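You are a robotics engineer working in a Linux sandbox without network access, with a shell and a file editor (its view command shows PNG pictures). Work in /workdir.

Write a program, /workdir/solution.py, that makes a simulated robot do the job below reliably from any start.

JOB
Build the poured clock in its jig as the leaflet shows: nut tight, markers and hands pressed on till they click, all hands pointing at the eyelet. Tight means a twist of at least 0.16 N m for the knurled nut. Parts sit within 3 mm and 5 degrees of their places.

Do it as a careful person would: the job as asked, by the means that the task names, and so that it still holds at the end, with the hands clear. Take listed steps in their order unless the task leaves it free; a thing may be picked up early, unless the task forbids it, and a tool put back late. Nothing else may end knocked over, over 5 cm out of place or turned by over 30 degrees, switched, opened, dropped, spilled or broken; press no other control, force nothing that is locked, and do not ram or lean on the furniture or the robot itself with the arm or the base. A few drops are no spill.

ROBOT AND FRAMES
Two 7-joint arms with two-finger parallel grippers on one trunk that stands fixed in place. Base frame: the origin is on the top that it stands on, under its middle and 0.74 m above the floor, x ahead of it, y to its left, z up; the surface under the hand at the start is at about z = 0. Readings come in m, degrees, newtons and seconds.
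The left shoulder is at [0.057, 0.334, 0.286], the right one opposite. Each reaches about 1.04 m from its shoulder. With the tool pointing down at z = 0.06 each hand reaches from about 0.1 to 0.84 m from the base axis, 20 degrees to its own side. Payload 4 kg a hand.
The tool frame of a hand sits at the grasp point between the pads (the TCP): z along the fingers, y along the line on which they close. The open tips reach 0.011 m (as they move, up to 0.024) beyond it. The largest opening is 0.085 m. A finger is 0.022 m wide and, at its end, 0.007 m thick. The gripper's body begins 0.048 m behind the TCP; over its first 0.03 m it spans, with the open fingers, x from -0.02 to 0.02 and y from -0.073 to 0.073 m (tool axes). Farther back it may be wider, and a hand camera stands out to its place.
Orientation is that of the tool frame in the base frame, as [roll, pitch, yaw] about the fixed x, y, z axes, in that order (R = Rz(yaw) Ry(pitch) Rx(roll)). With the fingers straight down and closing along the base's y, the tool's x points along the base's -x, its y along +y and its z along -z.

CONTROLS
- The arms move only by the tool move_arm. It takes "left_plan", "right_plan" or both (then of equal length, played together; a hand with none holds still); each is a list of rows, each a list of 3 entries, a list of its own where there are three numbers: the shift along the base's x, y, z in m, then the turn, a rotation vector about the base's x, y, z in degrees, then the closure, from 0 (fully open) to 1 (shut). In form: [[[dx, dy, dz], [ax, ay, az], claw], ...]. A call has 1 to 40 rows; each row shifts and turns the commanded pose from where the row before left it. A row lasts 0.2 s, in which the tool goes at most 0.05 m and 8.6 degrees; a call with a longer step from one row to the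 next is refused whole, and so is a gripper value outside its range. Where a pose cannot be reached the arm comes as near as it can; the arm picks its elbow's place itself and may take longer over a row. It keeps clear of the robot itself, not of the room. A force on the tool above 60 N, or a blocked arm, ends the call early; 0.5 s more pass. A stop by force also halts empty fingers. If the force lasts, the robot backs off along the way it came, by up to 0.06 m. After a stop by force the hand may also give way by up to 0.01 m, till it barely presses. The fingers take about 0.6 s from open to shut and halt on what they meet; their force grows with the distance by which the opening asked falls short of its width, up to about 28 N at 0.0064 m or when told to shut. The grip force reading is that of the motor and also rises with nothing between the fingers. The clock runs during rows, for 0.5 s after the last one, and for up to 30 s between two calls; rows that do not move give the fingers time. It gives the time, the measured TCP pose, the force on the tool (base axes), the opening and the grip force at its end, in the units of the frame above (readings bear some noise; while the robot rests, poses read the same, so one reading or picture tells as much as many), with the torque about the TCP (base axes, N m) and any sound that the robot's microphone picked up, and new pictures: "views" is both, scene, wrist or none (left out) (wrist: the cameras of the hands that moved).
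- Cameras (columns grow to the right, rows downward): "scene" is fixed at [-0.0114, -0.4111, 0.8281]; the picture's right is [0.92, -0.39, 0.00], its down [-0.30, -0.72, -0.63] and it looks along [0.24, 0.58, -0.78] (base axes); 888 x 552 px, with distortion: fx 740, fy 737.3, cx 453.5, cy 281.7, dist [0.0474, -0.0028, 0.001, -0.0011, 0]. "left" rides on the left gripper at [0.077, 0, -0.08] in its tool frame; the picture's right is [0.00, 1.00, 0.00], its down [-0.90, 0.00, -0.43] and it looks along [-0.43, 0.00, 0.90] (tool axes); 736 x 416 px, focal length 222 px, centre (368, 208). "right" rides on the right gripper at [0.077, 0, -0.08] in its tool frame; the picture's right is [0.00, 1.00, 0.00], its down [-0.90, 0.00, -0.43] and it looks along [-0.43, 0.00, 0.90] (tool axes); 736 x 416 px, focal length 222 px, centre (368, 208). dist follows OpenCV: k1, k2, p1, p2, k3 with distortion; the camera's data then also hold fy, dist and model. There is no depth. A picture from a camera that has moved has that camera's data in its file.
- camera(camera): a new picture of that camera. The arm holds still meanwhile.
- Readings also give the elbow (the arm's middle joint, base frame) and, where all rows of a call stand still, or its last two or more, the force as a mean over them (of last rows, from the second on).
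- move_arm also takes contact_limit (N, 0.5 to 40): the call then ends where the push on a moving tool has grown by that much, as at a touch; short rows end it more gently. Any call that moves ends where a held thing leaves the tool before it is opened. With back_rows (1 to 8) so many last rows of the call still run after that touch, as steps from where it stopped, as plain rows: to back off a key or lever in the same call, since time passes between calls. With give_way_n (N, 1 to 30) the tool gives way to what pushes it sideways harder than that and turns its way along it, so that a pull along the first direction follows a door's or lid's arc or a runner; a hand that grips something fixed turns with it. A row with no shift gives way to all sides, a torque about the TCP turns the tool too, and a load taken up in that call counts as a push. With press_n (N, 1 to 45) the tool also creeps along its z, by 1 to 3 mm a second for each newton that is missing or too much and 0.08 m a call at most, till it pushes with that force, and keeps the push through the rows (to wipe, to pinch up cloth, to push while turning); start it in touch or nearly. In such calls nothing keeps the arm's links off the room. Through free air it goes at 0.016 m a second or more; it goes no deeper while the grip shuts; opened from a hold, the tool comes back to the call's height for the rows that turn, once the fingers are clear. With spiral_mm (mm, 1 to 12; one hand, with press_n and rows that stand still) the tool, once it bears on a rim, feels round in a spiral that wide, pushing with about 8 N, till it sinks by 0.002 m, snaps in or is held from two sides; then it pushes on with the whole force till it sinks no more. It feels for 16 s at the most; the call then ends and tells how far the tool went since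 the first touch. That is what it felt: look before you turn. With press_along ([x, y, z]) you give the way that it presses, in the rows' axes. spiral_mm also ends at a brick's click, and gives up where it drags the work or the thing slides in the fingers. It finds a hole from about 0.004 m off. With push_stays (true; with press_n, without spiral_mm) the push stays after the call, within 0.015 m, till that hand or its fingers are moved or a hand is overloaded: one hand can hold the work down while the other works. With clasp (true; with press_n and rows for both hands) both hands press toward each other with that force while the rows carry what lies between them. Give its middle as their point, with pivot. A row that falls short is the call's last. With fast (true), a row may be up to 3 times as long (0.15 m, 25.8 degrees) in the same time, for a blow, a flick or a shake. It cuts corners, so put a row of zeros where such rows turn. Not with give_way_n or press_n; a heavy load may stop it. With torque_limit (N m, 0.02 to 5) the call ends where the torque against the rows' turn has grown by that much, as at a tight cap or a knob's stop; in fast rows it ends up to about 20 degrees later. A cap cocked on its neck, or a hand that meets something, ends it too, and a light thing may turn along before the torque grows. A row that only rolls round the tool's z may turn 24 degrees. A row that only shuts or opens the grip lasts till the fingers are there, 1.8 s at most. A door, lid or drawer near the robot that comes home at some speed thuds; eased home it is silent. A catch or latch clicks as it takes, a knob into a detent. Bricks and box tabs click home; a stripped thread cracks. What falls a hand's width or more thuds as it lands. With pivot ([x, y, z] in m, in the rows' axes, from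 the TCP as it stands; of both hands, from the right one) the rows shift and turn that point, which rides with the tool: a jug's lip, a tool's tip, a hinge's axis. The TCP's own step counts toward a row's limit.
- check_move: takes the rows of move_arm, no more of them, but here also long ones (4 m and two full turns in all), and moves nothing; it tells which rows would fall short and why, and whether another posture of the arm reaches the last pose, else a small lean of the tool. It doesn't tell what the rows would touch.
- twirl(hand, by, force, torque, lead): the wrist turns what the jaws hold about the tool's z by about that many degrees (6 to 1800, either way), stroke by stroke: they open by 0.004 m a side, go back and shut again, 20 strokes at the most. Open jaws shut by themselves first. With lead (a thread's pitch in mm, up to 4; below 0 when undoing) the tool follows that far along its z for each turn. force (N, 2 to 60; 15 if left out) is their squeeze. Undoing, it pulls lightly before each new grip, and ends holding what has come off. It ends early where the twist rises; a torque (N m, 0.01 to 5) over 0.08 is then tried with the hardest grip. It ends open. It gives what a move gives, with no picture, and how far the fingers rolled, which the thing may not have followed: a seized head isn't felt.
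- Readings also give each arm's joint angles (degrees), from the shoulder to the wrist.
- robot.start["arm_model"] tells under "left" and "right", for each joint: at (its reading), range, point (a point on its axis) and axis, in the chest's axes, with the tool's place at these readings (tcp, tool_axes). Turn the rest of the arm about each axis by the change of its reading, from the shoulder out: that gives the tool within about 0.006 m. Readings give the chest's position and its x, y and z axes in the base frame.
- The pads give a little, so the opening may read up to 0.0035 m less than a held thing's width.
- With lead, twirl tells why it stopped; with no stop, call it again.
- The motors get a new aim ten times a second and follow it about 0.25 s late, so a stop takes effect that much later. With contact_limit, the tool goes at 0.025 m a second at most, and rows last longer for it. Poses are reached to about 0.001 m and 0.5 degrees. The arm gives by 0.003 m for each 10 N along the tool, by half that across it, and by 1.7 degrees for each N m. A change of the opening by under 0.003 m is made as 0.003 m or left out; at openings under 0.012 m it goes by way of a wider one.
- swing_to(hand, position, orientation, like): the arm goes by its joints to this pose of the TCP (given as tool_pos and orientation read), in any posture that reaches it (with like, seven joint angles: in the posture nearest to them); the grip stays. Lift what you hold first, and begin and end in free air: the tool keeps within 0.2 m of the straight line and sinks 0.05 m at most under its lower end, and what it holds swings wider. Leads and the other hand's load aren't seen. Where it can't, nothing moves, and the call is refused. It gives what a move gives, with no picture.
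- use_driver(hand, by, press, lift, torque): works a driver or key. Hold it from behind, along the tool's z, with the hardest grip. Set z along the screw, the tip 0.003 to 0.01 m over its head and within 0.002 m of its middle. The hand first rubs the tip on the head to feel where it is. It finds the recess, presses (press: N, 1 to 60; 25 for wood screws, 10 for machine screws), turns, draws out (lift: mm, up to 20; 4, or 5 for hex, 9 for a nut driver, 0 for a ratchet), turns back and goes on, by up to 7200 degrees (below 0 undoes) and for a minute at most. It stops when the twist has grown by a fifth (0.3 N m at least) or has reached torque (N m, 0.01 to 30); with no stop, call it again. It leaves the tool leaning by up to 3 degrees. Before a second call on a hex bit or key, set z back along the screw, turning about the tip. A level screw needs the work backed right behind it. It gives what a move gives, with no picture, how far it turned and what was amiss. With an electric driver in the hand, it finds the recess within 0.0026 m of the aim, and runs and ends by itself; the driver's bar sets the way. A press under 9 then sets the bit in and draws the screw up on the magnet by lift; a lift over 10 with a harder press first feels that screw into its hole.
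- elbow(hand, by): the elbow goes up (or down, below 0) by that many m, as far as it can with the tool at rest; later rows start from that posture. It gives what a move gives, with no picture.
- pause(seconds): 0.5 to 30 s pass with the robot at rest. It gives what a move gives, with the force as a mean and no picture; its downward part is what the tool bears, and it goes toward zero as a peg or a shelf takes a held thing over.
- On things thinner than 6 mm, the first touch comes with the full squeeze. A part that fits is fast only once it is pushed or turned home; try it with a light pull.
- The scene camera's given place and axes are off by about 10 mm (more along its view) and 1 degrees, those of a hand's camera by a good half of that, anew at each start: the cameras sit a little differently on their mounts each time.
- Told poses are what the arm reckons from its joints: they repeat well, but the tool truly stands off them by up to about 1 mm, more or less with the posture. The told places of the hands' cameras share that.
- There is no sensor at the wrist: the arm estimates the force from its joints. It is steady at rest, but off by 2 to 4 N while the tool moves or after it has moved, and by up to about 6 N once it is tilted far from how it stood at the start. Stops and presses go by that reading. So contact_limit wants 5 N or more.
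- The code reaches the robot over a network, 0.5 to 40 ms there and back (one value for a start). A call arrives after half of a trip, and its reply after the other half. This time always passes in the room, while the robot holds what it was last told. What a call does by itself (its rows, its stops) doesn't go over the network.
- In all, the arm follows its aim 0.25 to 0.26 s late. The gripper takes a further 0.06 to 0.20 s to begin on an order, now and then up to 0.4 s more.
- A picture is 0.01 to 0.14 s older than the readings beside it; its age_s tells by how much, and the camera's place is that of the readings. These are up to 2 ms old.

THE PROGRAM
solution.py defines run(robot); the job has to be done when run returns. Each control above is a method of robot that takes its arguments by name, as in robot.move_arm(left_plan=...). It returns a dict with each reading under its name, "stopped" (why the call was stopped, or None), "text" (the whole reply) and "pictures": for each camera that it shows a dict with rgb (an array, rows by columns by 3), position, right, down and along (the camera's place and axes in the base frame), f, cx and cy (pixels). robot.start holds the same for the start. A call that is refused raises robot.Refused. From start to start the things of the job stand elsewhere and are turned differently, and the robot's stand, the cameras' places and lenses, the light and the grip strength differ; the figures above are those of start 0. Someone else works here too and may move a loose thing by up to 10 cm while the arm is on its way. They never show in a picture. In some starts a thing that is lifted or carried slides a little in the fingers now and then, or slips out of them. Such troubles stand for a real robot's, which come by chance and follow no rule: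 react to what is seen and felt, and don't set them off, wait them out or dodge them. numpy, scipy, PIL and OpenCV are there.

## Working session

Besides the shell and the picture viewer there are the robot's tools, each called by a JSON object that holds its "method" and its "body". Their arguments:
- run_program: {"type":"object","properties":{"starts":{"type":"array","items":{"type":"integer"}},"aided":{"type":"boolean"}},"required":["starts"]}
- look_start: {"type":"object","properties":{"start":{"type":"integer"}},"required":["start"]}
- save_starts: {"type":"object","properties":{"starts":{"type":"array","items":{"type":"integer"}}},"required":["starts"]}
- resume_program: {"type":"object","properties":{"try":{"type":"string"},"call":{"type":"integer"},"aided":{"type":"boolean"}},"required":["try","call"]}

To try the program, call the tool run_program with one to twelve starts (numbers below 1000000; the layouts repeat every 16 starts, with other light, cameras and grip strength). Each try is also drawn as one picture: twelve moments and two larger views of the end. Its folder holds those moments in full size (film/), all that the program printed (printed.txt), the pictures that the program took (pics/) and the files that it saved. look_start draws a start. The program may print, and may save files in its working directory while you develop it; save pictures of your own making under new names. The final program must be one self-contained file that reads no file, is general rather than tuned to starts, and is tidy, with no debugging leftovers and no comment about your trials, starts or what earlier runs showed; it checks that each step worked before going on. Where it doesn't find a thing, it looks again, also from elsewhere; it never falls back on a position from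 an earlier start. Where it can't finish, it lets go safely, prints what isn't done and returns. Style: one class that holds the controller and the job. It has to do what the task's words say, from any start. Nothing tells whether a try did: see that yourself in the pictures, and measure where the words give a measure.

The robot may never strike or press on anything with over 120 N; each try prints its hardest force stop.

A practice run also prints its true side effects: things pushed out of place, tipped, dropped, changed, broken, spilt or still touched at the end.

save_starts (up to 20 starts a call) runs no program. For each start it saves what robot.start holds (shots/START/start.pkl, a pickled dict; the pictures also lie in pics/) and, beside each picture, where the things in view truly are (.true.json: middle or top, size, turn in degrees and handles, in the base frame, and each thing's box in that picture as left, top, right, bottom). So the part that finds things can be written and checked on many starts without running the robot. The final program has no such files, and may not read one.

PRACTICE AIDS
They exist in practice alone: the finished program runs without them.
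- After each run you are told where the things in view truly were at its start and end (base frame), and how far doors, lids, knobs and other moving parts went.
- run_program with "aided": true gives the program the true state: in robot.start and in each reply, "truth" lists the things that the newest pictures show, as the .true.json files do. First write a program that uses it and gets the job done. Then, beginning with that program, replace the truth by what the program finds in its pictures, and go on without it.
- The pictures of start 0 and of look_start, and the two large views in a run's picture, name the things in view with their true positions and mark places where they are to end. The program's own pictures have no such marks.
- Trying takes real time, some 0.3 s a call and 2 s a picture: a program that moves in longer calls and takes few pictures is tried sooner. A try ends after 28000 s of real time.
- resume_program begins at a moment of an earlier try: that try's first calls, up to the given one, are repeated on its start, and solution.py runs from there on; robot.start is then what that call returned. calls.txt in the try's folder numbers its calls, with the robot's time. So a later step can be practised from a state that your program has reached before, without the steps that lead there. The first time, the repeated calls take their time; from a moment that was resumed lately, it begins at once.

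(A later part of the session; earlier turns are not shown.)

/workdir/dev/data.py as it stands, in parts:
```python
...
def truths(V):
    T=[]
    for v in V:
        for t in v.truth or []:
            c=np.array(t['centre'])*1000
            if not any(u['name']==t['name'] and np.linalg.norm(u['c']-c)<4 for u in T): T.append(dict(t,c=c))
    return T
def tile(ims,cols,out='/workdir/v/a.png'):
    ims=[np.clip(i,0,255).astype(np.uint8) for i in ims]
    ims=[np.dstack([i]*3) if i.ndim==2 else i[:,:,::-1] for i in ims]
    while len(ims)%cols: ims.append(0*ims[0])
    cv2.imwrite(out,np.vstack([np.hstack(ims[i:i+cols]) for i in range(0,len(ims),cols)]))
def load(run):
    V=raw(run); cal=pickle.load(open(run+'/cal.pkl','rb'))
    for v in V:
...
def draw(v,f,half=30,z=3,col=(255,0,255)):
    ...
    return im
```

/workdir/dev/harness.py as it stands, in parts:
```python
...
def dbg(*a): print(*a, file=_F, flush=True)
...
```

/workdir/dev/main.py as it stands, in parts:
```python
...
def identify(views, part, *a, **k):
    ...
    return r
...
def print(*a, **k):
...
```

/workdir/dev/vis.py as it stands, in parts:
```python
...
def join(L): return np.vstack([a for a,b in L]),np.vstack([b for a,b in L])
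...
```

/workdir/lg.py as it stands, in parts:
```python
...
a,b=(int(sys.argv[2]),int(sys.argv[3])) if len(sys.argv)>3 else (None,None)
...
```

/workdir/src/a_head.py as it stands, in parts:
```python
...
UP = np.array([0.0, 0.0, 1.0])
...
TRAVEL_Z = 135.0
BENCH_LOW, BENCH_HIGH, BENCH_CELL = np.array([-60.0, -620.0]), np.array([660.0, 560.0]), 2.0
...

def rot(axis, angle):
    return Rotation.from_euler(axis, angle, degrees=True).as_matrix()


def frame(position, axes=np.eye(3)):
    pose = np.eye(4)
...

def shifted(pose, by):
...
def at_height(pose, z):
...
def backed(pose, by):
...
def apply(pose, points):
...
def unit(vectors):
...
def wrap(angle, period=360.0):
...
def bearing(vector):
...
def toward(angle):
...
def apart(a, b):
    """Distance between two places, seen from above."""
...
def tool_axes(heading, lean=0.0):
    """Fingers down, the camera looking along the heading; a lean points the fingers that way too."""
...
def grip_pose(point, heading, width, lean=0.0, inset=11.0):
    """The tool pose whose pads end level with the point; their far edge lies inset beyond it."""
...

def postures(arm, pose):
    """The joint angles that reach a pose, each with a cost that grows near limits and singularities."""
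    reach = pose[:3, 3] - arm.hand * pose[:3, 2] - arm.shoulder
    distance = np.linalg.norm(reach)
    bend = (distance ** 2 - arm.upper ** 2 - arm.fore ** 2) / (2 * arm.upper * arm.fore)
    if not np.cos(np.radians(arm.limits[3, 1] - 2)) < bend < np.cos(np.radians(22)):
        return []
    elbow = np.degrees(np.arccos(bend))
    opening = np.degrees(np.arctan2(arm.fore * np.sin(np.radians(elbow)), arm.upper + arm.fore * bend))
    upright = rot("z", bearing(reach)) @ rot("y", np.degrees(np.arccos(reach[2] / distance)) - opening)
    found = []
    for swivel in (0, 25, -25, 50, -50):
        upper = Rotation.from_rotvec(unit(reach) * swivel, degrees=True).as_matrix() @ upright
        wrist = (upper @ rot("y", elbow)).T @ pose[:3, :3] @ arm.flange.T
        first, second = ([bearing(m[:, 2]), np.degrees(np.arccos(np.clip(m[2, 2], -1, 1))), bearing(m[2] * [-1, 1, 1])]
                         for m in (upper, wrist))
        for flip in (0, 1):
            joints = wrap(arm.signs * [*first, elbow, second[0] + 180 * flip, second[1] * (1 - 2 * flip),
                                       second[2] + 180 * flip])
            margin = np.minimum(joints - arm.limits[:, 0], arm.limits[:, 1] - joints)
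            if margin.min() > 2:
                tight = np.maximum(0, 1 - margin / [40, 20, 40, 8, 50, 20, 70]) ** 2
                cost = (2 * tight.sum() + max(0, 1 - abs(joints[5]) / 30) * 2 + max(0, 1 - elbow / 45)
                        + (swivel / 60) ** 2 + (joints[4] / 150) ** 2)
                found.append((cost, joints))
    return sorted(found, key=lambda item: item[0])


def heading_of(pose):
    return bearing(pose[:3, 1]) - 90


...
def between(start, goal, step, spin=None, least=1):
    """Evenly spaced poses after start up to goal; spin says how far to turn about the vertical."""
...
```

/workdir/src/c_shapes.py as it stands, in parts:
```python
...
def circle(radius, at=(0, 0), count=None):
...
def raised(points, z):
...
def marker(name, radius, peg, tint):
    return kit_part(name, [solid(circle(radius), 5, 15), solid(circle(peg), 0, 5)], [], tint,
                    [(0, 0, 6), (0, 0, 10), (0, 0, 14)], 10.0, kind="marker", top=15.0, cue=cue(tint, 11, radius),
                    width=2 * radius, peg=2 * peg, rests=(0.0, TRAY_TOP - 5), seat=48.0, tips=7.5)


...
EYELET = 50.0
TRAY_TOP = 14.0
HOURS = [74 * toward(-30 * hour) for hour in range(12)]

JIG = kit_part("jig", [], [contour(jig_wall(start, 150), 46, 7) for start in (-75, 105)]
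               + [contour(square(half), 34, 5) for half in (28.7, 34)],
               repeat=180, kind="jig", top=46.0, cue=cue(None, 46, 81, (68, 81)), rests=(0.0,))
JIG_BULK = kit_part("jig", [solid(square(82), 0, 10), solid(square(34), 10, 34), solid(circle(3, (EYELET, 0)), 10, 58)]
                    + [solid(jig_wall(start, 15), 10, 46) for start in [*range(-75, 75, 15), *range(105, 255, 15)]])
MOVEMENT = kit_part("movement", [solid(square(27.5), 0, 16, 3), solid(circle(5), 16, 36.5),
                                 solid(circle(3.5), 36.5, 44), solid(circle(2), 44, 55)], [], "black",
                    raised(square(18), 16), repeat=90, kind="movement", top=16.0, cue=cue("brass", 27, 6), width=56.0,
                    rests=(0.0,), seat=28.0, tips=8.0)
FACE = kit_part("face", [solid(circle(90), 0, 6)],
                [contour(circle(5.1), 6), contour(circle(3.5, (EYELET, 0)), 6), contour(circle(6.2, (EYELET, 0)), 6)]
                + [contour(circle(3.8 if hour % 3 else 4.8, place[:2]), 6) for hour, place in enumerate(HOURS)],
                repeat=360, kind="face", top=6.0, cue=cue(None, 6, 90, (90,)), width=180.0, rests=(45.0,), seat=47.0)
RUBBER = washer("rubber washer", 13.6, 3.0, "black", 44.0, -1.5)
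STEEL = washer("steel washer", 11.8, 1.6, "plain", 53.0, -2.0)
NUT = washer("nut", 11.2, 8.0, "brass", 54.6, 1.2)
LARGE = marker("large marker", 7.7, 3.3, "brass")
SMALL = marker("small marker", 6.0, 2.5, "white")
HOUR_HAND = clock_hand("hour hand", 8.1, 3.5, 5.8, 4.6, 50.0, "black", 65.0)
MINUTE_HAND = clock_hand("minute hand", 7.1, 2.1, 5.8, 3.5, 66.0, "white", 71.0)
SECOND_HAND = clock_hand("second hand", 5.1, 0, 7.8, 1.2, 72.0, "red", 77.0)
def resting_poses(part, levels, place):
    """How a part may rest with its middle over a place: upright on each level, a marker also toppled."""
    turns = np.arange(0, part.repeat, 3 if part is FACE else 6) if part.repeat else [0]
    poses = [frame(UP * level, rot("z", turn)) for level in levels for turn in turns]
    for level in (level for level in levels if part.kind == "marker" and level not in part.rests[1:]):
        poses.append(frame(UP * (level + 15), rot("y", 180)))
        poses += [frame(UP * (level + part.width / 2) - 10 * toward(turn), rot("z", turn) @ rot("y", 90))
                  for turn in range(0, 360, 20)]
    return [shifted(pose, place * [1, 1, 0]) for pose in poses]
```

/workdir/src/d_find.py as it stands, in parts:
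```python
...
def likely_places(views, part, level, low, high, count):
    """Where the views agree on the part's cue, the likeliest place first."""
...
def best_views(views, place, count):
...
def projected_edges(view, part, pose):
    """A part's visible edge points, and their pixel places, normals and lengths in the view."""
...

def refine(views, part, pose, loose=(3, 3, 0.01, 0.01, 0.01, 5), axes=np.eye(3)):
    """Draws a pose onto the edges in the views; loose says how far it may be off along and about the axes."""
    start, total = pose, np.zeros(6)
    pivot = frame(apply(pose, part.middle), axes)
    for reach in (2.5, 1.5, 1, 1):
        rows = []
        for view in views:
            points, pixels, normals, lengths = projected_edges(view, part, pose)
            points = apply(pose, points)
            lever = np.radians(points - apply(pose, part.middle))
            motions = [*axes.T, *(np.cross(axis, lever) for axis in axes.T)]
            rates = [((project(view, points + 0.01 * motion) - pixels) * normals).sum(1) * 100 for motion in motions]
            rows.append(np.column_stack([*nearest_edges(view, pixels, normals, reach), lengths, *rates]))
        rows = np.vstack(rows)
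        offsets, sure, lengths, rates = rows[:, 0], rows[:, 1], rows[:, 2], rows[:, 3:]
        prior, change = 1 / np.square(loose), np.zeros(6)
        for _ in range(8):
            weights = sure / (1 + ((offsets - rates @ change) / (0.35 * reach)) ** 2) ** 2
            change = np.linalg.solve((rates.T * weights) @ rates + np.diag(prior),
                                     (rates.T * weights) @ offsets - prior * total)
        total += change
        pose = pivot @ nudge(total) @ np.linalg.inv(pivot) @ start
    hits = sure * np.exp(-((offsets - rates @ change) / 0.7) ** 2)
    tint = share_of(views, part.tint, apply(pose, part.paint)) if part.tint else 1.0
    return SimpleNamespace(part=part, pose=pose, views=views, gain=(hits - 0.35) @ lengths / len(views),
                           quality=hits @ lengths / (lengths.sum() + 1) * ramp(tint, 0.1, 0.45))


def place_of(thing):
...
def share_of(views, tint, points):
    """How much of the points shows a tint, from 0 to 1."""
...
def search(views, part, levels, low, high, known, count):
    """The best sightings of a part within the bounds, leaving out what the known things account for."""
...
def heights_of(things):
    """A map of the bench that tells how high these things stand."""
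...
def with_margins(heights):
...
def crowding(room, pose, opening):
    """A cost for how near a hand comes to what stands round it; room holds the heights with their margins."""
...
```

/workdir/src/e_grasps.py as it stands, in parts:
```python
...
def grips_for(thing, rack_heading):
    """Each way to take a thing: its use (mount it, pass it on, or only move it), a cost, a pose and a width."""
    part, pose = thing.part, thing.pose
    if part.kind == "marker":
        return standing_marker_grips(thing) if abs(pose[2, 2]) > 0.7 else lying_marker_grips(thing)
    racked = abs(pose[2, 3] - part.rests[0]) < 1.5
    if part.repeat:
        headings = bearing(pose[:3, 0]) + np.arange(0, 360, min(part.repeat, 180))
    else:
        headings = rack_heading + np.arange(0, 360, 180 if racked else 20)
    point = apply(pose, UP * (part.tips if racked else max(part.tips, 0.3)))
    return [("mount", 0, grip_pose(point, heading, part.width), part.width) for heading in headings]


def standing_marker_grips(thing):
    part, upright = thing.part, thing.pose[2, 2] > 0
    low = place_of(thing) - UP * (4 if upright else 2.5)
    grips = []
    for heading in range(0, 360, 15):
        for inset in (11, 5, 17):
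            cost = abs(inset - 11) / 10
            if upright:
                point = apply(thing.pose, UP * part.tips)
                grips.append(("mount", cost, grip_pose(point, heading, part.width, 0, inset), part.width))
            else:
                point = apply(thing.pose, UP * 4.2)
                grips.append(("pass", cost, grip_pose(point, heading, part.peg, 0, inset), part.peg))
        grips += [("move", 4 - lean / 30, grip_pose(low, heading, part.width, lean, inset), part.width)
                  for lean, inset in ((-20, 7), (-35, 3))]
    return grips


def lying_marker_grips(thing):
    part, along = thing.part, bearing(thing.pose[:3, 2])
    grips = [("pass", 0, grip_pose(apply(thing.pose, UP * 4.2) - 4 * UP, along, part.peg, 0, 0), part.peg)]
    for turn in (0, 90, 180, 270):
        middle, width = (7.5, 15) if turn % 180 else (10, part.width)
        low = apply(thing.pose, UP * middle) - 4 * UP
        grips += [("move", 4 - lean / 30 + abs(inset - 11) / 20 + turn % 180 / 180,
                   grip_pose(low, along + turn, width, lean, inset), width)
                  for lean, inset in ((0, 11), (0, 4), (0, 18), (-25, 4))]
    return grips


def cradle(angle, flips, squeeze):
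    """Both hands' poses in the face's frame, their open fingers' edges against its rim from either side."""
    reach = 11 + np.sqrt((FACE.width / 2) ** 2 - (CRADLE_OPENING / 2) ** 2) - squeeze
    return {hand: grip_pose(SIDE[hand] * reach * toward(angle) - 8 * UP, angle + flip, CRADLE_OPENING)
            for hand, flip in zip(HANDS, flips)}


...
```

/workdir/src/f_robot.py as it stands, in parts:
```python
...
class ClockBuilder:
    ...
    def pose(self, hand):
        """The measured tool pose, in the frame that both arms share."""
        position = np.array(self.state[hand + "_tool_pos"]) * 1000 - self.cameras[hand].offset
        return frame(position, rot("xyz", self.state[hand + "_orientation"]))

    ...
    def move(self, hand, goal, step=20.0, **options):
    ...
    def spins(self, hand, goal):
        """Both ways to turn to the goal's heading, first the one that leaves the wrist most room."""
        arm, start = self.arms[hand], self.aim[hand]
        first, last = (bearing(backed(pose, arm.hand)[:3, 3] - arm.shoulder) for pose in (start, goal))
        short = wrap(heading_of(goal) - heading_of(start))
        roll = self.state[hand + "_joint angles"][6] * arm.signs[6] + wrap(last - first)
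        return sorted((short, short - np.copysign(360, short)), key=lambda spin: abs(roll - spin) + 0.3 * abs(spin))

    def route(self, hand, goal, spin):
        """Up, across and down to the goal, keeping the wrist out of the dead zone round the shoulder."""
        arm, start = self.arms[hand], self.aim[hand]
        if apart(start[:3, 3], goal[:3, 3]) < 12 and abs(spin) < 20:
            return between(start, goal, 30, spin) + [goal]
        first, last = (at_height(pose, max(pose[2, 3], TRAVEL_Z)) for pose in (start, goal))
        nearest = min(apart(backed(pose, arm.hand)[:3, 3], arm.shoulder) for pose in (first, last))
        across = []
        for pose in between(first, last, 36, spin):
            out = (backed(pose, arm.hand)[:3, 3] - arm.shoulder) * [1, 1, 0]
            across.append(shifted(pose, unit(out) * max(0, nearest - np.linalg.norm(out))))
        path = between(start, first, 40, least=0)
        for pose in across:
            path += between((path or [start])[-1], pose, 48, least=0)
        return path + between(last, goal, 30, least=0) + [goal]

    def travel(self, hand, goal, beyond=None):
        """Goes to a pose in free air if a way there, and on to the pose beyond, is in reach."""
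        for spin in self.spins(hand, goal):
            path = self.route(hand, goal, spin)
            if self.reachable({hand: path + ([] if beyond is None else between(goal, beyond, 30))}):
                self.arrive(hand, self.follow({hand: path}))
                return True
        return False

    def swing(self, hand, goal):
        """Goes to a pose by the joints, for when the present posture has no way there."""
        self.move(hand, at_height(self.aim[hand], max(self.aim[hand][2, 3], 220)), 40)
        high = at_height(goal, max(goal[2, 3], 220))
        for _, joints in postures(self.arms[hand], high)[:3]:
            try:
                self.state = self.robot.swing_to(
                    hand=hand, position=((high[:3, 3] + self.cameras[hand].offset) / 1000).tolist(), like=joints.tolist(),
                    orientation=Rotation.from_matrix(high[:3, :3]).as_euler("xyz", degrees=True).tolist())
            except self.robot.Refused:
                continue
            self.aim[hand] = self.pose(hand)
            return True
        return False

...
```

```bash
cd /workdir && ./lg.py 024_2 89 190 -s | grep -v "over .*  *\[.*\(140\|260\)\. *\]" | cut -c1-150 | grep -v "stock [fmnrh]\|stock st\|stock se\|over left \[\|over right \["; ./lg.py 024_2 183 190; echo; ./lg.py 024_3 85 100 -q | grep -v stock; python tl.py 2>/dev/null | head -0
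```

```text
 * ident jig [315. 0.5 0.7] ax[0. 0. 1.] yaw0.0 q0.89 tilt 0.0
 * ident face [278.5 179.1 45. ] ax[ 0. -0. 1.] yaw-17.9 q0.70 tilt 0.0
 * jig jig [315.4 -0.4 0. ] ax[0. 0. 1.] yaw-0.1 q0.63 leaflet 543 {'left': (array([-0.3, 0.9, 0.7]), array([4.7, 2.8, 2.3])), 'right': (array([0. , 0
 * stock large marker [ 362.8 -153.3 10. ] ax[-0. -0. 1.] yaw-0.2 q0.66
 * stock large marker [ 120.2 -209.1 10. ] ax[-0. 0. 1.] yaw0.2 q0.76
 * stock large marker [ 280.3 -219.5 19. ] ax[-0. -0. 1.] yaw-0.1 q0.68
 * stock large marker [ 509.6 -482.9 7.7] ax[-0.8 0.6 0. ] yaw120.9 q0.34
 * stock small marker [ 309.4 -101.4 5. ] ax[-0. 0. -1.] yaw-179.9 q0.72
 * stock small marker [ 374.2 -198.3 10. ] ax[-0. 0. 1.] yaw0.1 q0.67
 * stock small marker [ 280.1 -143.4 19. ] ax[-0. -0. 1.] yaw0.2 q0.65
 * stock small marker [ 316.8 -182.5 19. ] ax[-0. -0. 1.] yaw-0.2 q0.63
 * stock small marker [ 373.3 -105.3 10. ] ax[-0. -0. 1.] yaw-0.0 q0.62
 * stock small marker [ 241.8 -219.3 19. ] ax[-0. -0. 1.] yaw0.3 q0.61
 * stock small marker [ 280.6 -258.6 19. ] ax[ 0. -0. 1.] yaw0.1 q0.60
 * stock small marker [ 161.6 -119.3 10. ] ax[-0. -0. 1.] yaw0.0 q0.61
==== step 1 standing the markers up after call 89 t=107
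 * over right move [ 509.6 -482.9 27.9] h-220 lean0 cost28.0
 * confirm large marker [ 509.6 -482.9 7.7] ax[-0.8 0.6 0. ] yaw120.9 q0.34 -> None TRUE [ 280. -219. 16.] tilt0 yaw-90.0
 * seek large marker [ 513.8 -482.5 10. ] ax[-0. -0. 1.] yaw-0.1 q0.41 TRUE [ 280. -219. 16.] tilt0 yaw-90.0
 * over right move [ 509.9 -475.7 32.1] h-240 lean35 cost21.4
 * confirm large marker [ 513.8 -482.5 10. ] ax[-0. -0. 1.] yaw-0.1 q0.41 -> None TRUE [ 280. -219. 16.] tilt0 yaw-90.0
!!! Trying again: a large marker was not found.
 * over right pass [ 309.4 -101.4 35. ] h90 lean0 cost0.6
 * confirm small marker [ 309.4 -101.4 5. ] ax[-0. 0. -1.] yaw-179.9 q0.72 -> (array([-0.2, -0.3, 0. ]), (0.73)) TRUE [ 309. -101. 8.] tilt180 yaw-50.
!!! Trying again: the fingers missed the small marker.
#183 t242 r [ 294.2 -297.1 221.2] [180 0 -70] w85.2 F[1.4 0.1 0.6] 
#185 t248 r [ 309.6 -102. 96.2] [-180 0 -90] w14.0 F[1.1 1.8 3.3] 
 * over right pass [ 309.4 -101.4 35. ] h90 lean0 cost0.6
#186 cam r
 * confirm small marker [ 309.4 -101.4 5. ] ax[-0. 0. -1.] yaw-179.9 q0.72 -> (array([-0.2, -0.3, 0. ]), (0.73)) TRUE [ 309. -101. 8.] tilt180 yaw-50.0
#187 t249 r [ 308.7 -101. 58.7] [-180 0 -90] w14.0 F[0.1 0.3 2.4] 
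#188 t251 r [ 308.8 -101.7 36.1] [180 0 -90] w14.0 F[1.1 1.8 2.7] {cl: 6} 
#189 t252 r [ 309.2 -101.2 38.7] [180 0 -90] w0.0 F[0.6 0.4 8.6] 
#190 t254 r [ 309.2 -101.2 38.6] [180 0 -90] w14.0 F[0.5 0.2 1.2] 
!!! Trying again: the fingers missed the small marker.

#85 cam l
 * ident jig [314.9 -48.3 -0.2] ax[0. 0. 1.] yaw0.2 q0.90 tilt 0.0
 * ident face [231.5 176. 45. ] ax[-0. -0. 1.] yaw26.8 q0.50 tilt 0.0
 * jig jig [314.9 -49.7 0. ] ax[-0. -0. 1.] yaw-0.0 q0.59 leaflet 546 {'left': (array([-0. , 1.4, -0.2]), array([ 2.8, -0.5, 0.6])), 'right': (array([0., 0., 2.]), array([ 1.6, -1.3, 7.1]))}
==== step 1 standing the markers up after call 85 t=100
#86 check left hand would fall short: row 21, 22, 24, 26, 27 (row 21: the arm would meet the other arm; short by 0.007 m and 4.0 degrees; no clear posture reaches the last pose from here; it
#87 check left hand would fall short: row 13, 14, 15, 16, 17, 18, 19, 20, 21, 22, 23, 24, 29 (row 13: joint 6, 7 at its end (1 is at the shoulder); short by 0.005 m and 3.0 degrees; no clear
#89 t134 l [ 277.7 -353.6 86. ] [180 0 -96] w20.7 F[1.2 0. 0. ] q[71 74 -9 17 9 89 22] 
 * over left move [ 278.1 -355.5 26.3] h84 lean0 cost18.6
#90 cam l
 * confirm small marker [ 277.4 -362.5 6. ] ax[0.1 1. 0. ] yaw106.9 q0.57 -> (array([ 0.1, -1.3, -0. ]), (0.64)) TRUE [ 277. -365. 6.] tilt90 yaw180.0
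#91 t135 l [ 278.3 -356.3 48. ] [180 0 -94] w20.7 F[-2.4 1.6 -0.7] q[71 76 -9 19 9 85 21] 
#92 t137 l [ 279. -356.4 40. ] [180 0 -95] w20.7 F[-1.5 1.2 -0.7] q[71 77 -9 19 9 84 21] {cl: 6} ['STOP5l F was asked; the commanded pose now li']
!!! Trying again: the fingers met something beside the small marker.
#93 t138 l [ 278.3 -355.4 89.2] [180 0 -94] w20.7 F[-1. 0.1 -2. ] q[71 75 -9 15 9 90 21] 
#94 check left hand would fall short: row 12, 13, 14 (row 12: the arm would meet the other arm; short by 0.006 m and 7.0 degrees; no clear posture reaches the last pose from here; it does wi
#95 check left hand would fall short: row 7, 8, 9, 10, 11, 12, 13, 14, 15, 16, 17, 18, 19, 20, 21 (row 7: joint 4 at its end (1 is at the shoulder); short by 0.002 m and 16.0 degrees; no cle
#96 t142 l [ 277.7 -353.8 143.4] [-180 0 -94] w23.9 F[ 0.1 -0.2 -1.7] q[ 72 76 -9 1 8 102 22] 
#97 swing_to REFUSED it found no way there; nothing moved
#98 swing_to REFUSED it found no way there; nothing moved
#99 swing_to REFUSED it found no way there; nothing moved
!!! Trying again: a place is out of reach.
#100 t144 l [ 276.6 -351.9 162.7] [-180 -1 -94] w23.9 F[ 0.2 -0.3 -1.1] q[ 72 75 -4 2 4 103 22] 
```

```bash
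cd /workdir && cat dev/data.py; ls runs/024_start1/pics | sed -n '1,3p;60,64p'; ls runs/024_start1/ 
```

```text
import pickle,glob,os,sys,time
for f in sorted(glob.glob('/workdir/src/*.py')): exec(compile(open(f).read(),f,'exec'))
np.set_printoptions(precision=2,suppress=True,linewidth=170)
RUNS=sorted(glob.glob('/workdir/runs/019_*'))
def raw(run):
    V=[]
    files=sorted([f for f in glob.glob(run+'/pics/*.png') if not os.path.basename(f).startswith('000')],key=lambda f:int(os.path.basename(f).split('_')[0]))
    P=pickle.load(open(run+'/log.pkl','rb')); files=files[-len(P):]
    for p,f in zip(P,files):
        p['rgb']=cv2.imread(f)[:,:,::-1]
        h=p['hand']; st=p['st']; v=view_from(p,SimpleNamespace(mount=np.eye(4),offset=np.zeros(3),grey=np.full(3,128.)),frame(np.array(st[h+'_tool_pos'])*1000,rot('xyz',st[h+'_orientation'])),st[h+'_grip_width']*1000); v.hand=p['hand']; v.truth=p['truth']; v.st=p['st']; v.n=p['n']; V.append(v)
    return V
def truths(V):
    T=[]
    for v in V:
        for t in v.truth or []:
            c=np.array(t['centre'])*1000
            if not any(u['name']==t['name'] and np.linalg.norm(u['c']-c)<4 for u in T): T.append(dict(t,c=c))
    return T
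def tile(ims,cols,out='/workdir/v/a.png'):
    ims=[np.clip(i,0,255).astype(np.uint8) for i in ims]
    ims=[np.dstack([i]*3) if i.ndim==2 else i[:,:,::-1] for i in ims]
    while len(ims)%cols: ims.append(0*ims[0])
    cv2.imwrite(out,np.vstack([np.hstack(ims[i:i+cols]) for i in range(0,len(ims),cols)]))
def load(run):
    V=raw(run); cal=pickle.load(open(run+'/cal.pkl','rb'))
    for v in V:
        corrected(v,cal[v.hand])
    L=[v for v in V if v.hand=='left']; R=[v for v in V if v.hand=='right']
    return SimpleNamespace(all=V,survey=L[:9]+R[:10],close=L[9:]+R[10:],truth=truths(V),name=run[-3:],cal=cal)
def crop(v,p,half=30,z=3):
    c=project(v,p); M=np.array([[z,0,half*z-c[0]*z],[0,z,half*z-c[1]*z]],float)
    return cv2.warpAffine(v.rgb,M,(2*half*z,2*half*z),flags=cv2.INTER_CUBIC),M
def tcp(v): return np.array(v.st[v.hand+'_tool_pos'])*1000
if os.path.exists('/workdir/v/a.png'): os.remove('/workdir/v/a.png')

def draw(v,f,half=30,z=3,col=(255,0,255)):
    im,M=crop(v,f.place+UP*f.part.top/2,half,z); im=np.clip(im,0,255).astype(np.uint8)
    for u in projected_edges(v,f.part,f.pose)[1]@M[:,:2].T+M[:,2]: cv2.circle(im,tuple(np.round(u*16).astype(int)),12,col,-1,cv2.LINE_AA,4)
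    return im
000_left.json
000_left.png
000_right.json
101_left.png
105_left.json
105_left.png
108_left.json
108_left.png
cal.pkl
calls.txt
dbg.txt
film
film.png
log.pkl
pics
printed.txt
solution.py
state1.pkl
state2.pkl
state4.pkl
```

```bash
cd /workdir
cat > dev/t1.py <<'E'
import sys;sys.path.insert(0,'dev')
from data import *
D=load('/workdir/runs/024_start1')
vs=[v for v in D.all if v.n in (233,234)]
over=frame([314.9,-49.7,88])
f=identify(vs,FACE,[over],loose=(3,3,2,.5,.5,5)); print(f.quality,f.pose[:3,3])
print([ (t['name'],t['centre'],t['yaw'],t['tilt']) for t in vs[0].truth if 'face' in t['name']])
ims=[]
for v in vs:
    im=np.clip(v.rgb,0,255).astype(np.uint8).copy()
    for u in projected_edges(v,FACE,f.pose)[1]: cv2.circle(im,tuple(np.round(u*16).astype(int)),12,(255,0,255),-1,cv2.LINE_AA,4)
    ims.append(im)
tile(ims,1)
D=load('/workdir/runs/024_start2')
vs=[v for v in D.all if v.n<=89]
print(likely_places(vs,LARGE,0,BENCH_LOW,(533,560),12))
near=best_views(vs,np.array([176,-75,15]),4); print([v.n for v in near])
f=identify(near,LARGE,resting_poses(LARGE,[0,9],np.array([176,-75,0]))); print(f.quality,f.pose, share_of(near,'table',raised(circle(15,(176,-75)),0)))
print([ (t['name'],t['centre'],t['yaw'],t['tilt']) for t in D.truth if 'large' in t['name']])
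f.place=place_of(f); tile([draw(v,f,30,4) for v in near],4,'/workdir/v/b.png')
E
python dev/t1.py
```

```text
0.3070167336648551 [314.89 -48.03  88.2 ]
[('poured clock face', [0.314, -0.05, 0.091], -90.0, 1)]
[(np.float32(0.94782525), array([ 363., -152.,    0.])), (np.float32(0.67082345), array([ 121.5, -209. ,    0. ])), (np.float32(0.51583576), array([178.5, -74. ,   0. ])), (np.float32(0.47294128), array([478.5, 232. ,   0. ])), (np.float32(0.43203023), array([ 90., 178.,   0.])), (np.float32(0.4100302), array([ 505.5, -479. ,    0. ])), (np.float32(0.4095865), array([ 279., -230.,    0.])), (np.float32(0.40917718), array([ 93., 205.,   0.])), (np.float32(0.36677647), array([ 502.5, -219.5,    0. ])), (np.float32(0.36177385), array([ 472.5, -473. ,    0. ])), (np.float32(0.34454608), array([ 456. , -489.5,    0. ])), (np.float32(0.3385875), array([ 486. , -486.5,    0. ]))]
[48, 65, 15, 86]
0.2957986340759617 [[  1.    -0.01  -0.   176.82]
 [  0.01   1.    -0.   -75.32]
 [  0.     0.     1.    -0.  ]
 [  0.     0.     0.     1.  ]] 0.9331998229026794
[('large hour marker', [0.176, -0.075, 0.008], 35.0, 0), ('large hour marker', [0.12, -0.209, 0.008], -168.0, 0), ('large hour marker', [0.28, -0.219, 0.016], -90.0, 0), ('large hour marker', [0.362, -0.152, 0.008], -85.0, 0)]
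```

View /workdir/v/a.png

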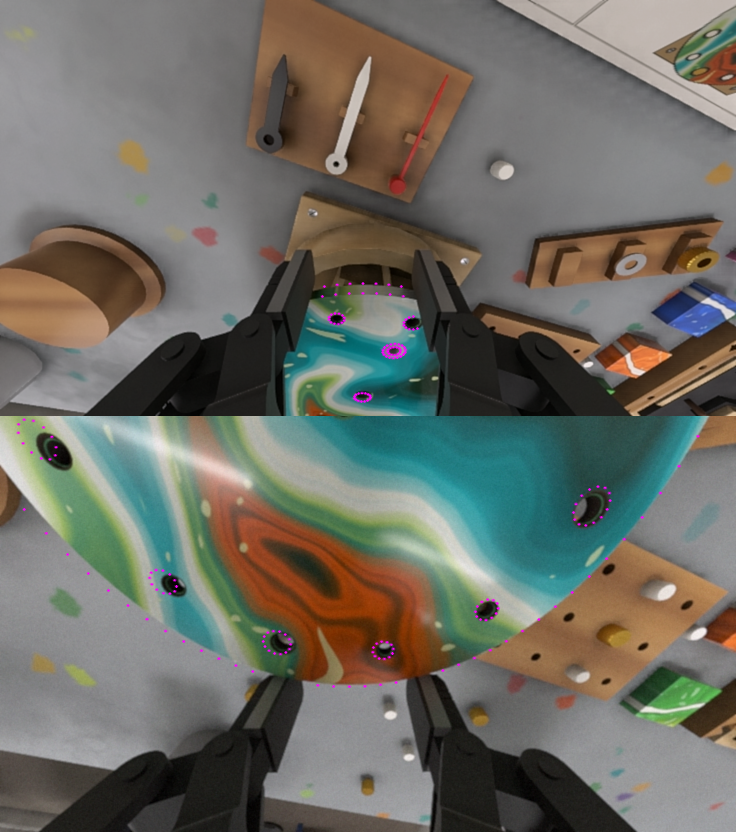

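View /workdir/v/b.png

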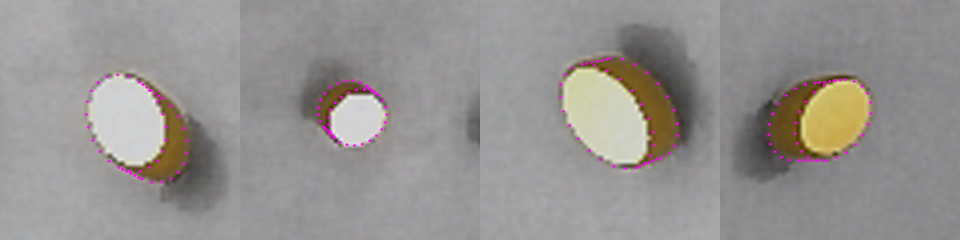

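```bash
cd /workdir && cp -r src src_v1 && python - <<'E'
import re
def sub(p, old, new):
    s=open(p).read(); assert s.count(old)==1, (p, old[:60], s.count(old)); open(p,'w').write(s.replace(old,new))
A='src/a_head.py'
sub(A,'''def rot(axis, angle):
    return Rotation.from_euler(axis, angle, degrees=True).as_matrix()
''','''def rot(axis, angle):
    cos, sin = np.cos(np.radians(angle)), np.sin(np.radians(angle))
    return np.array({"x": [[1, 0, 0], [0, cos, -sin], [0, sin, cos]], "y": [[cos, 0, sin], [0, 1, 0], [-sin, 0, cos]],
                     "z": [[cos, -sin, 0], [sin, cos, 0], [0, 0, 1]]}[axis])
''')
s=open(A).read()
old=s[s.index("def postures"):s.index("def heading_of")]
new='''def postures(arm, pose):
    """The joint angles that reach a pose, each with a cost that grows near limits and singularities."""
    reach = wrist_of(arm, pose)
    distance = np.linalg.norm(reach)
    bend = (distance ** 2 - arm.upper ** 2 - arm.fore ** 2) / (2 * arm.upper * arm.fore)
    if not np.cos(np.radians(arm.limits[3, 1] - 2)) < bend < np.cos(np.radians(26)):
        return []
    elbow = np.degrees(np.arccos(bend))
    opening = np.degrees(np.arctan2(arm.fore * np.sin(np.radians(elbow)), arm.upper + arm.fore * bend))
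    upright = rot("z", bearing(reach)) @ rot("y", np.degrees(np.arccos(reach[2] / distance)) - opening)
    swivels = np.repeat([0, 25, -25, 50, -50], 2)
    upper = Rotation.from_rotvec(np.outer(swivels, unit(reach)), degrees=True).as_matrix() @ upright
    wrist = (upper @ rot("y", elbow)).transpose(0, 2, 1) @ pose[:3, :3] @ arm.flange.T
    first, second = (np.degrees([np.arctan2(m[:, 1, 2], m[:, 0, 2]), np.arccos(np.clip(m[:, 2, 2], -1, 1)),
                                 np.arctan2(m[:, 2, 1], -m[:, 2, 0])]).T for m in (upper, wrist))
    second[1::2] = second[1::2] * [1, -1, 1] + [180, 0, 180]
    joints = wrap(arm.signs * np.c_[first, np.full(len(first), elbow), second])
    margins = np.minimum(joints - arm.limits[:, 0], arm.limits[:, 1] - joints)
    costs = (2 * (np.maximum(0, 1 - margins / [40, 20, 40, 8, 50, 20, 70]) ** 2).sum(1) + (swivels / 60) ** 2
             + 2 * np.maximum(0, 1 - abs(joints[:, 5]) / 30) + (joints[:, 4] / 150) ** 2 + max(0, 45 - elbow) / 8)
    return [(costs[i], joints[i]) for i in np.argsort(costs) if margins[i].min() > 2]


'''
sub(A,old,'''def wrist_of(arm, pose):
    """Where the wrist lies from the shoulder."""
    return pose[:3, 3] - arm.hand * pose[:3, 2] - arm.shoulder


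def within_reach(arm, pose, nearest=0.0):
    """The pose, shifted level till the wrist is neither nearer the shoulder than that nor stretched out."""
    wrist = wrist_of(arm, pose)
    radius = np.hypot(*wrist[:2])
    farthest = np.sqrt(max(0, (0.97 * (arm.upper + arm.fore)) ** 2 - wrist[2] ** 2))
    return shifted(pose, unit(wrist * [1, 1, 0]) * (min(max(radius, nearest), farthest) - radius))


'''+new)
F='src/f_robot.py'
sub(F,'''rot("xyz", self.state[hand + "_orientation"]))''','''Rotation.from_euler("xyz", self.state[hand + "_orientation"], degrees=True).as_matrix())''')
sub(F,'''bearing(backed(pose, arm.hand)[:3, 3] - arm.shoulder) for pose''','''bearing(wrist_of(arm, pose)) for pose''')
s=open(F).read()
old=s[s.index("        first, last = (at_height(pose, max(pose[2, 3], TRAVEL_Z))"):s.index("    def travel(")]
sub(F,old,'''        first, last = (within_reach(arm, at_height(pose, max(pose[2, 3], TRAVEL_Z))) for pose in (start, goal))
        nearest = min(np.hypot(*wrist_of(arm, pose)[:2]) for pose in (first, last))
        path = between(start, first, 40, least=0)
        for pose in between(first, last, 36, spin):
            path += between((path or [start])[-1], within_reach(arm, pose, nearest), 48, least=0)
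        return path + between(last, goal, 30, least=0) + [goal]

''')
sub(F,'''        self.move(hand, at_height(self.aim[hand], max(self.aim[hand][2, 3], 220)), 40)
        high = at_height(goal, max(goal[2, 3], 220))
''','''        start, high = (within_reach(self.arms[hand], at_height(pose, max(pose[2, 3], 220)), 300)
                       for pose in (self.aim[hand], goal))
        self.move(hand, start, 40)
''')
s=open('dev/data.py').read()
s=s.replace("rot('xyz',st[h+'_orientation'])","Rotation.from_euler('xyz',st[h+'_orientation'],degrees=True).as_matrix()")
open('dev/data.py','w').write(s)
E
grep -n 'rot("xyz"' src/*.py; cat > dev/t2.py <<'E'
import sys;sys.path.insert(0,'dev')
from data import *
st=pickle.load(open('/workdir/runs/024_start2/state1.pkl','rb'))
arm=st['arms']['right']; print(arm.upper,arm.fore,arm.hand,arm.limits.T)
p=frame([300,-100,30],tool_axes(40)); t=time.time()
for i in range(200): r=postures(arm,p)
print((time.time()-t)*5,'ms',r[:2])
t=time.time()
room=with_margins(heights_of(st['loose']))
for i in range(200): crowding(room,p,20)
print((time.time()-t)*5,'ms')
E
python dev/t2.py
```

```text
420.8075 314.34178999999995 309.60026 [[-175. -126. -175.    2. -175. -117. -175.]
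 [ 175.  126.  175.  145.  175.  117.  175.]]
0.21192073822021484 ms [(np.float64(0.4284471304266686), array([ 14.72,  39.91, -40.56, 127.88,  53.72,  31.17, 122.61])), (np.float64(0.5593402345816646), array([  72.77,   39.91,   40.56,  127.88,  -53.72,   31.17, -130.12]))]
0.182267427444458 ms
```

```bash
cd /workdir && cat > dev/ed.py <<'E'
A,B,C,D,E,F=['/workdir/src/'+n for n in ('a_head.py','b_camera.py','c_shapes.py','d_find.py','e_grasps.py','f_robot.py')]
def sub(p, old, new):
    s=open(p).read(); assert s.count(old)==1, (p, old[:60], s.count(old)); open(p,'w').write(s.replace(old,new))
def cut(p, a, b, new):
    """replace from marker a up to (not including) marker b; b None = end"""
    s=open(p).read(); assert s.count(a)==1,(a,s.count(a)); i=s.index(a); j=len(s) if b is None else s.index(b,i+1); open(p,'w').write(s[:i]+new+s[j:])
E
python - <<'E'
import sys; sys.path.insert(0,'dev')
from ed import *
sub(D,"def refine(views, part, pose, loose=(3, 3, 0.01, 0.01, 0.01, 5), axes=np.eye(3)):","def refine(views, part, pose, loose=(3, 3, 0.01, 0.01, 0.01, 5), axes=np.eye(3), wide=()):")
sub(D,"for reach in (2.5, 1.5, 1, 1):","for reach in (*wide, 2.5, 1.5, 1, 1):")
sub(C,'''                    [(0, 0, 6), (0, 0, 10), (0, 0, 14)], 10.0,''','''                    raised(circle(0.8 * radius, count=8), 7), 10.0,''')
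sub(C,'''        poses += [frame(UP * (level + part.width / 2) - 10 * toward(turn), rot("z", turn) @ rot("y", 90))
                  for turn in range(0, 360, 20)]
''','''        poses += [frame(UP * (level + height), rot("z", turn) @ rot("y", tilt)) @ frame(-part.middle)
                  for tilt, height in ((90, part.width / 2), (45, (part.width / 2 + 5) * 0.707))
                  for turn in range(0, 360, 20)]
''')
cut(E,"def standing_marker_grips","def cradle",'''def standing_marker_grips(thing):
    part, upright = thing.part, thing.pose[2, 2] > 0
    use, height, width = ("mount", part.tips, part.width) if upright else ("pass", PEG_GRIP, part.peg)
    point, low = apply(thing.pose, UP * height), place_of(thing) - UP * (4 if upright else 2.5)
    grips = []
    for heading in range(0, 360, 15):
        grips += [(use, abs(inset - 11) / 10, grip_pose(point, heading, width, 0, inset), width) for inset in (11, 5, 17)]
        grips += [("move", 4 - lean / 30, grip_pose(low, heading, part.width, lean, inset), part.width)
                  for lean, inset in ((-20, 7), (-35, 3))]
    return grips


def toppled_marker_grips(thing):
    """A toppled marker lies on its head's side, or is propped on its peg."""
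    part, along, middle = thing.part, bearing(thing.pose[:3, 2]), place_of(thing)
    grips = []
    for roll in (0, -8, 8):
        rolled = frame(middle, rot("z", along) @ rot("x", roll) @ rot("z", -along)) @ frame(-middle)
        low = (2.3 if roll else 4) * UP
        if thing.pose[2, 2] < 0.3:
            point = apply(thing.pose, UP * PEG_GRIP) - low
            grips.append(("pass", abs(roll) / 8, rolled @ grip_pose(point, along, part.peg, 0, 0), part.peg))
        grips += [("move", 4 + abs(roll) / 8 - lean / 30 + abs(inset - 11) / 20,
                   rolled @ grip_pose(middle - low, along + turn, part.width, lean, inset), part.width)
                  for turn in (0, 180) for lean, inset in ((0, 11), (0, 3), (0, 19), (-25, 4))]
    if thing.pose[2, 2] > 0.3:
        return grips + [("mount", 1, thing.pose @ grip_pose(UP * part.tips, 0, part.width, 0, 6), part.width)]
    return grips + [("move", 4.5 - lean / 30 + abs(inset - 11) / 20,
                     grip_pose(apply(thing.pose, UP * 7.5) - 4 * UP, along + turn, 15, lean, inset), 15)
                    for turn in (90, 270) for lean, inset in ((0, 11), (0, 4), (0, 18), (-25, 4))]


''')
sub(E,"return standing_marker_grips(thing) if abs(pose[2, 2]) > 0.7 else lying_marker_grips(thing)","return standing_marker_grips(thing) if abs(pose[2, 2]) > 0.9 else toppled_marker_grips(thing)")
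sub(C,"TRAY_TOP = 14.0\n","TRAY_TOP = 14.0\nPEG_GRIP = 3.3\n")
E
cat > dev/t1.py <<'E'
import sys;sys.path.insert(0,'dev')
from data import *
for run,ns,y in (('024_start1',(233,234),-49.7),):
    D=load('/workdir/runs/'+run)
    vs=[v for v in D.all if v.n in ns]
    over=frame([314.9,y,88])
    for kw in (dict(loose=(3,3,2,.5,.5,5)),dict(loose=(3,3,2,1.5,1.5,5),wide=(8,5)),dict(loose=(3,3,2,1.5,1.5,5),wide=(5,4))):
        f=identify(vs,FACE,[over],**kw); print(f.quality,f.pose[:3,3],f.pose[:3,2]*57,bearing(f.pose[:3,0]))
E
python dev/t1.py; cat dev/t_inv.py
```

```text
0.3070167336648551 [314.89 -48.03  88.2 ] [-0.12 -0.55 57.  ] -0.2890288353815745
0.5776419050077218 [314.41 -48.6   87.2 ] [-0.99 -0.14 56.99] -0.17807138617429438
0.42193570275768977 [314.89 -48.58  87.8 ] [-0.69 -0.94 56.99] 0.03199489574777411
exec(open('/workdir/dev/data.py').read())
for run in RUNS[int(sys.argv[1]):int(sys.argv[2])]:
    D=load(run); S=D.survey; t=time.time()
    jig=search(S,JIG,[0],(0,-550),(560,450),[],1)[0]
    known=[SimpleNamespace(part=JIG_BULK,pose=jig.pose)]
    out=[]
    for part,n in [(p,1) for p in (FACE,MOVEMENT,NUT,RUBBER,STEEL,HOUR_HAND,MINUTE_HAND,SECOND_HAND)]+[(LARGE,4),(SMALL,8)]:
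        F=search(S,part,part.rests,(0,-560),(jig.pose[0,3]+220,500),known,n+(n>1)); 
        s=''
        for f in F:
            s+=' %.0f'%(100*f.quality)
            if part.kind=='marker' and min(apart(place_of(f),u['c']) for u in D.truth if 'marker' in u['name'])>6: s+='X(%d,%d)'%tuple(place_of(f)[:2])
        out.append(s); known+=F[:n]
    print(D.name,'|'.join(out),'%.0fs'%(time.time()-t))
```

```bash
cd /workdir && cat > dev/t_inv.py <<'E'
exec(open('/workdir/dev/data.py').read())
import re
for run in sys.argv[1:]:
    D=load(run); t=time.time()
    m=re.search(r'step 1 .* after call (\d+)',open(run+'/dbg.txt').read())
    S=[v for v in D.all if v.n<=int(m.group(1))] if m else D.survey
    T=truths(S)
    jig=search(S,JIG,[0],(0,-550),(560,450),[],1)[0]
    known=[SimpleNamespace(part=JIG_BULK,pose=jig.pose)]
    out=[]
    for part,n in [(p,1) for p in (FACE,MOVEMENT,NUT,RUBBER,STEEL,HOUR_HAND,MINUTE_HAND,SECOND_HAND)]+[(LARGE,4),(SMALL,8)]:
        F=search(S,part,part.rests,(-60,-620),(jig.pose[0,3]+220,560),known,n+2*(n>1)); 
        s=''
        for f in F:
            s+=' %.0f'%(100*f.quality)
            if part.kind=='marker':
                u=min([u for u in T if 'marker' in u['name']],key=lambda u:apart(place_of(f),u['c']))
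                if apart(place_of(f),u['c'])>6: s+='X(%d,%d)'%tuple(place_of(f)[:2])
                elif abs(np.degrees(np.arccos(f.pose[2,2]*.99999))-u['tilt'])>20 or abs(apply(f.pose,7.5*UP)[2]-u['c'][2])>3 or part.name[:5]!=u['name'][:5]: s+='WRONG(%s%s)'%(u['tilt'],u['c'])
        out.append(s); known+=F[:n]
    print(D.name,'|'.join(out),'%.0fs'%(time.time()-t),flush=True)
E
(python dev/t_inv.py runs/024_start? runs/022_start7 runs/019_start12[03] > /tmp/a.txt &  python dev/t_inv.py runs/019_start11[4589] runs/019_start117 runs/019_start12[167] > /tmp/b.txt; wait); cat /tmp/a.txt /tmp/b.txt
```

```text
rt0  70| 54| 61| 73| 83| 67| 79| 78| 68 66 60 62| 65 60 56 58 53 50 49WRONG(0[145.   1.   8.]) 49X(311,-252) 42 35s
rt1  57| 53| 54| 58| 58| 56| 74| 68| 58 60 56 53 32X(500,-521)| 71 65 55 53 46 42 38 34X(227,-368) 32s
rt2  70| 67| 67| 75| 74| 75| 79| 78| 66 76 68 71 47X(460,-487) 37X(505,-481)| 72 67 65 63 62 61 60 44 46X(312,-355) 28s
rt3  50| 61| 63| 74| 79| 62| 71| 70| 66 67 63 51| 63 59 59 57 57 51WRONG(90[ 277. -365.    6.]) 45 37X(312,-406) 35 40X(224,-368) 29s
rt4  67| 70| 68| 70| 79| 66| 82| 82| 72 72 69 70 36X(472,-425)| 67 70 68 71 61 54 50 49X(312,-302) 43 25s
rt7  65| 48| 66| 72| 83| 65| 69| 76| 74 72 67 67 56X(456,-485) 34X(504,-478)| 72 71 68 62 62 60 51 41X(312,-353) 23s
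120  62| 51| 63| 76| 77| 71| 72| 74| 68 66 66 60 40X(458,-488) 39X(471,-475)| 70 65 62 62 56 54 48 40X(312,-354) 35 23s
123  53| 56| 69| 70| 71| 69| 67| 66| 63 69 66 64| 80 77 60 60 55 51 50 44WRONG(90[ 175. -243.    6.]) 37X(224,-368) 18s
114  46| 48| 47| 76| 71| 55| 67| 49| 54 61 59 59| 79 77 70 65 62 56 50 47 34X(311,-356) 26s
115  58| 67| 60| 79| 76| 70| 70| 65| 61 62 64 59 34X(505,-532) 33X(500,-521)| 68 67 63 56 54 52 43WRONG(90[ 277. -365.    6.]) 43 30X(228,-368) 27s
118  49| 40| 68| 70| 79| 72| 67| 67| 70 65 59 57| 71 66 61 57 57 51 38WRONG(0[ 195. -365.    8.]) 41X(418,537) 27s
119  52| 42| 72| 74| 85| 70| 78| 81| 74 71 68 46WRONG(90[ 211. -131.    8.]) 34X(504,-479) 32X(472,-470)| 70 66 66 65 65 58 53 33X(311,-353) 21s
117  62| 67| 66| 56| 75| 72| 77| 68| 67 59 65 60 33X(505,-531) 32X(501,-521)| 63 60 55 55 51 51 43WRONG(90[ 384. -299.    6.]) 39 31X(226,-369) 26s
121  60| 49| 69| 80| 83| 67| 71| 73| 70 67 70 58 31X(505,-479)| 74 72 67 66 62 60 51 50 46X(312,-356) 23s
126  68| 70| 67| 75| 79| 70| 72| 72| 66 66 58 66| 70 63 63 63 57 55 55 44 30X(380,-368) 21s
127  53| 44| 74| 76| 89| 61| 62| 65| 72 73 62 63 57X(406,-441) 54X(421,-424)| 71 66 65 65 60 59 44WRONG(0[151.  -6.   8.]) 39 30X(371,-307) 27s
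```

```bash
cd /workdir && cat > dev/t1.py <<'E'
import sys;sys.path.insert(0,'dev')
from data import *
import re
ims=[]
for run,part,p in (('024_start0',SMALL,(145,1)),('024_start3',SMALL,(277,-365)),('019_start119',LARGE,(211,-131)),('019_start127',SMALL,(151,-6)),('024_start2',SMALL,(312,-355)),('022_start7',LARGE,(456,-485))):
    run='/workdir/runs/'+run; D=load(run)
    m=re.search(r'step 1 .* after call (\d+)',open(run+'/dbg.txt').read())
    S=[v for v in D.all if v.n<=int(m.group(1))] if m else D.survey
    p=np.array([*p,0.]); near=best_views(S,p+15*UP,4)
    P=resting_poses(part,[0,9],p); groups={}
    for q in P: groups.setdefault((round(q[2,2],1),round(apply(q,part.middle)[2])),[]).append(q)
    R={k:identify(near,part,g) for k,g in groups.items()}
    print(run[-8:],{k:(round(f.gain),round(f.quality,2)) for k,f in R.items()}.__repr__().replace('np.float64',''))
    f=identify(near,part,P); f.place=place_of(f); print('  ',f.pose[:3,2],f.gain)
    ims+=[draw(v,f,20,6) for v in near]+[0*ims[0] for _ in range(4-len(near))]
tile(ims,4)
E
python dev/t1.py
```

```text
4_start0 {((1.0), 10): (14, (0.53)), ((1.0), 19): (0, (0.35)), ((-1.0), 5): (8, (0.44)), ((0.0), 6): (10, (0.5)), ((0.7), 8): (9, (0.49))}
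   [-0. -0.  1.] 14.140473655727444
4_start3 {((1.0), 10): (7, (0.45)), ((1.0), 19): (5, (0.42)), ((-1.0), 5): (5, (0.41)), ((0.0), 6): (17, (0.59)), ((0.7), 8): (11, (0.51))}
   [0.34 0.62 0.71] 9.542208289447498
start119 {((1.0), 10): (8, (0.44)), ((1.0), 19): (0, (0.35)), ((-1.0), 5): (14, (0.46)), ((0.0), 8): (35, (0.7)), ((0.7), 9): (12, (0.49))}
   [-0. -0. -1.] 13.555344178114026
start127 {((1.0), 10): (11, (0.52)), ((1.0), 19): (2, (0.38)), ((-1.0), 5): (5, (0.41)), ((0.0), 6): (5, (0.3)), ((0.7), 8): (6, (0.45))}
   [ 0.71 -0.    0.71] 6.413160012249634
4_start2 {((1.0), 10): (11, (0.54)), ((1.0), 19): (6, (0.45)), ((-1.0), 5): (4, (0.4)), ((0.0), 6): (16, (0.58)), ((0.7), 8): (8, (0.41))}
   [ 1.   -0.03 -0.  ] 13.389768675859148
2_start7 {((1.0), 10): (9, (0.47)), ((1.0), 19): (8, (0.46)), ((-1.0), 5): (12, (0.49)), ((0.0), 8): (12, (0.41)), ((0.7), 9): (14, (0.56))}
   [-0.13  0.7   0.71] 13.708877857382644
```

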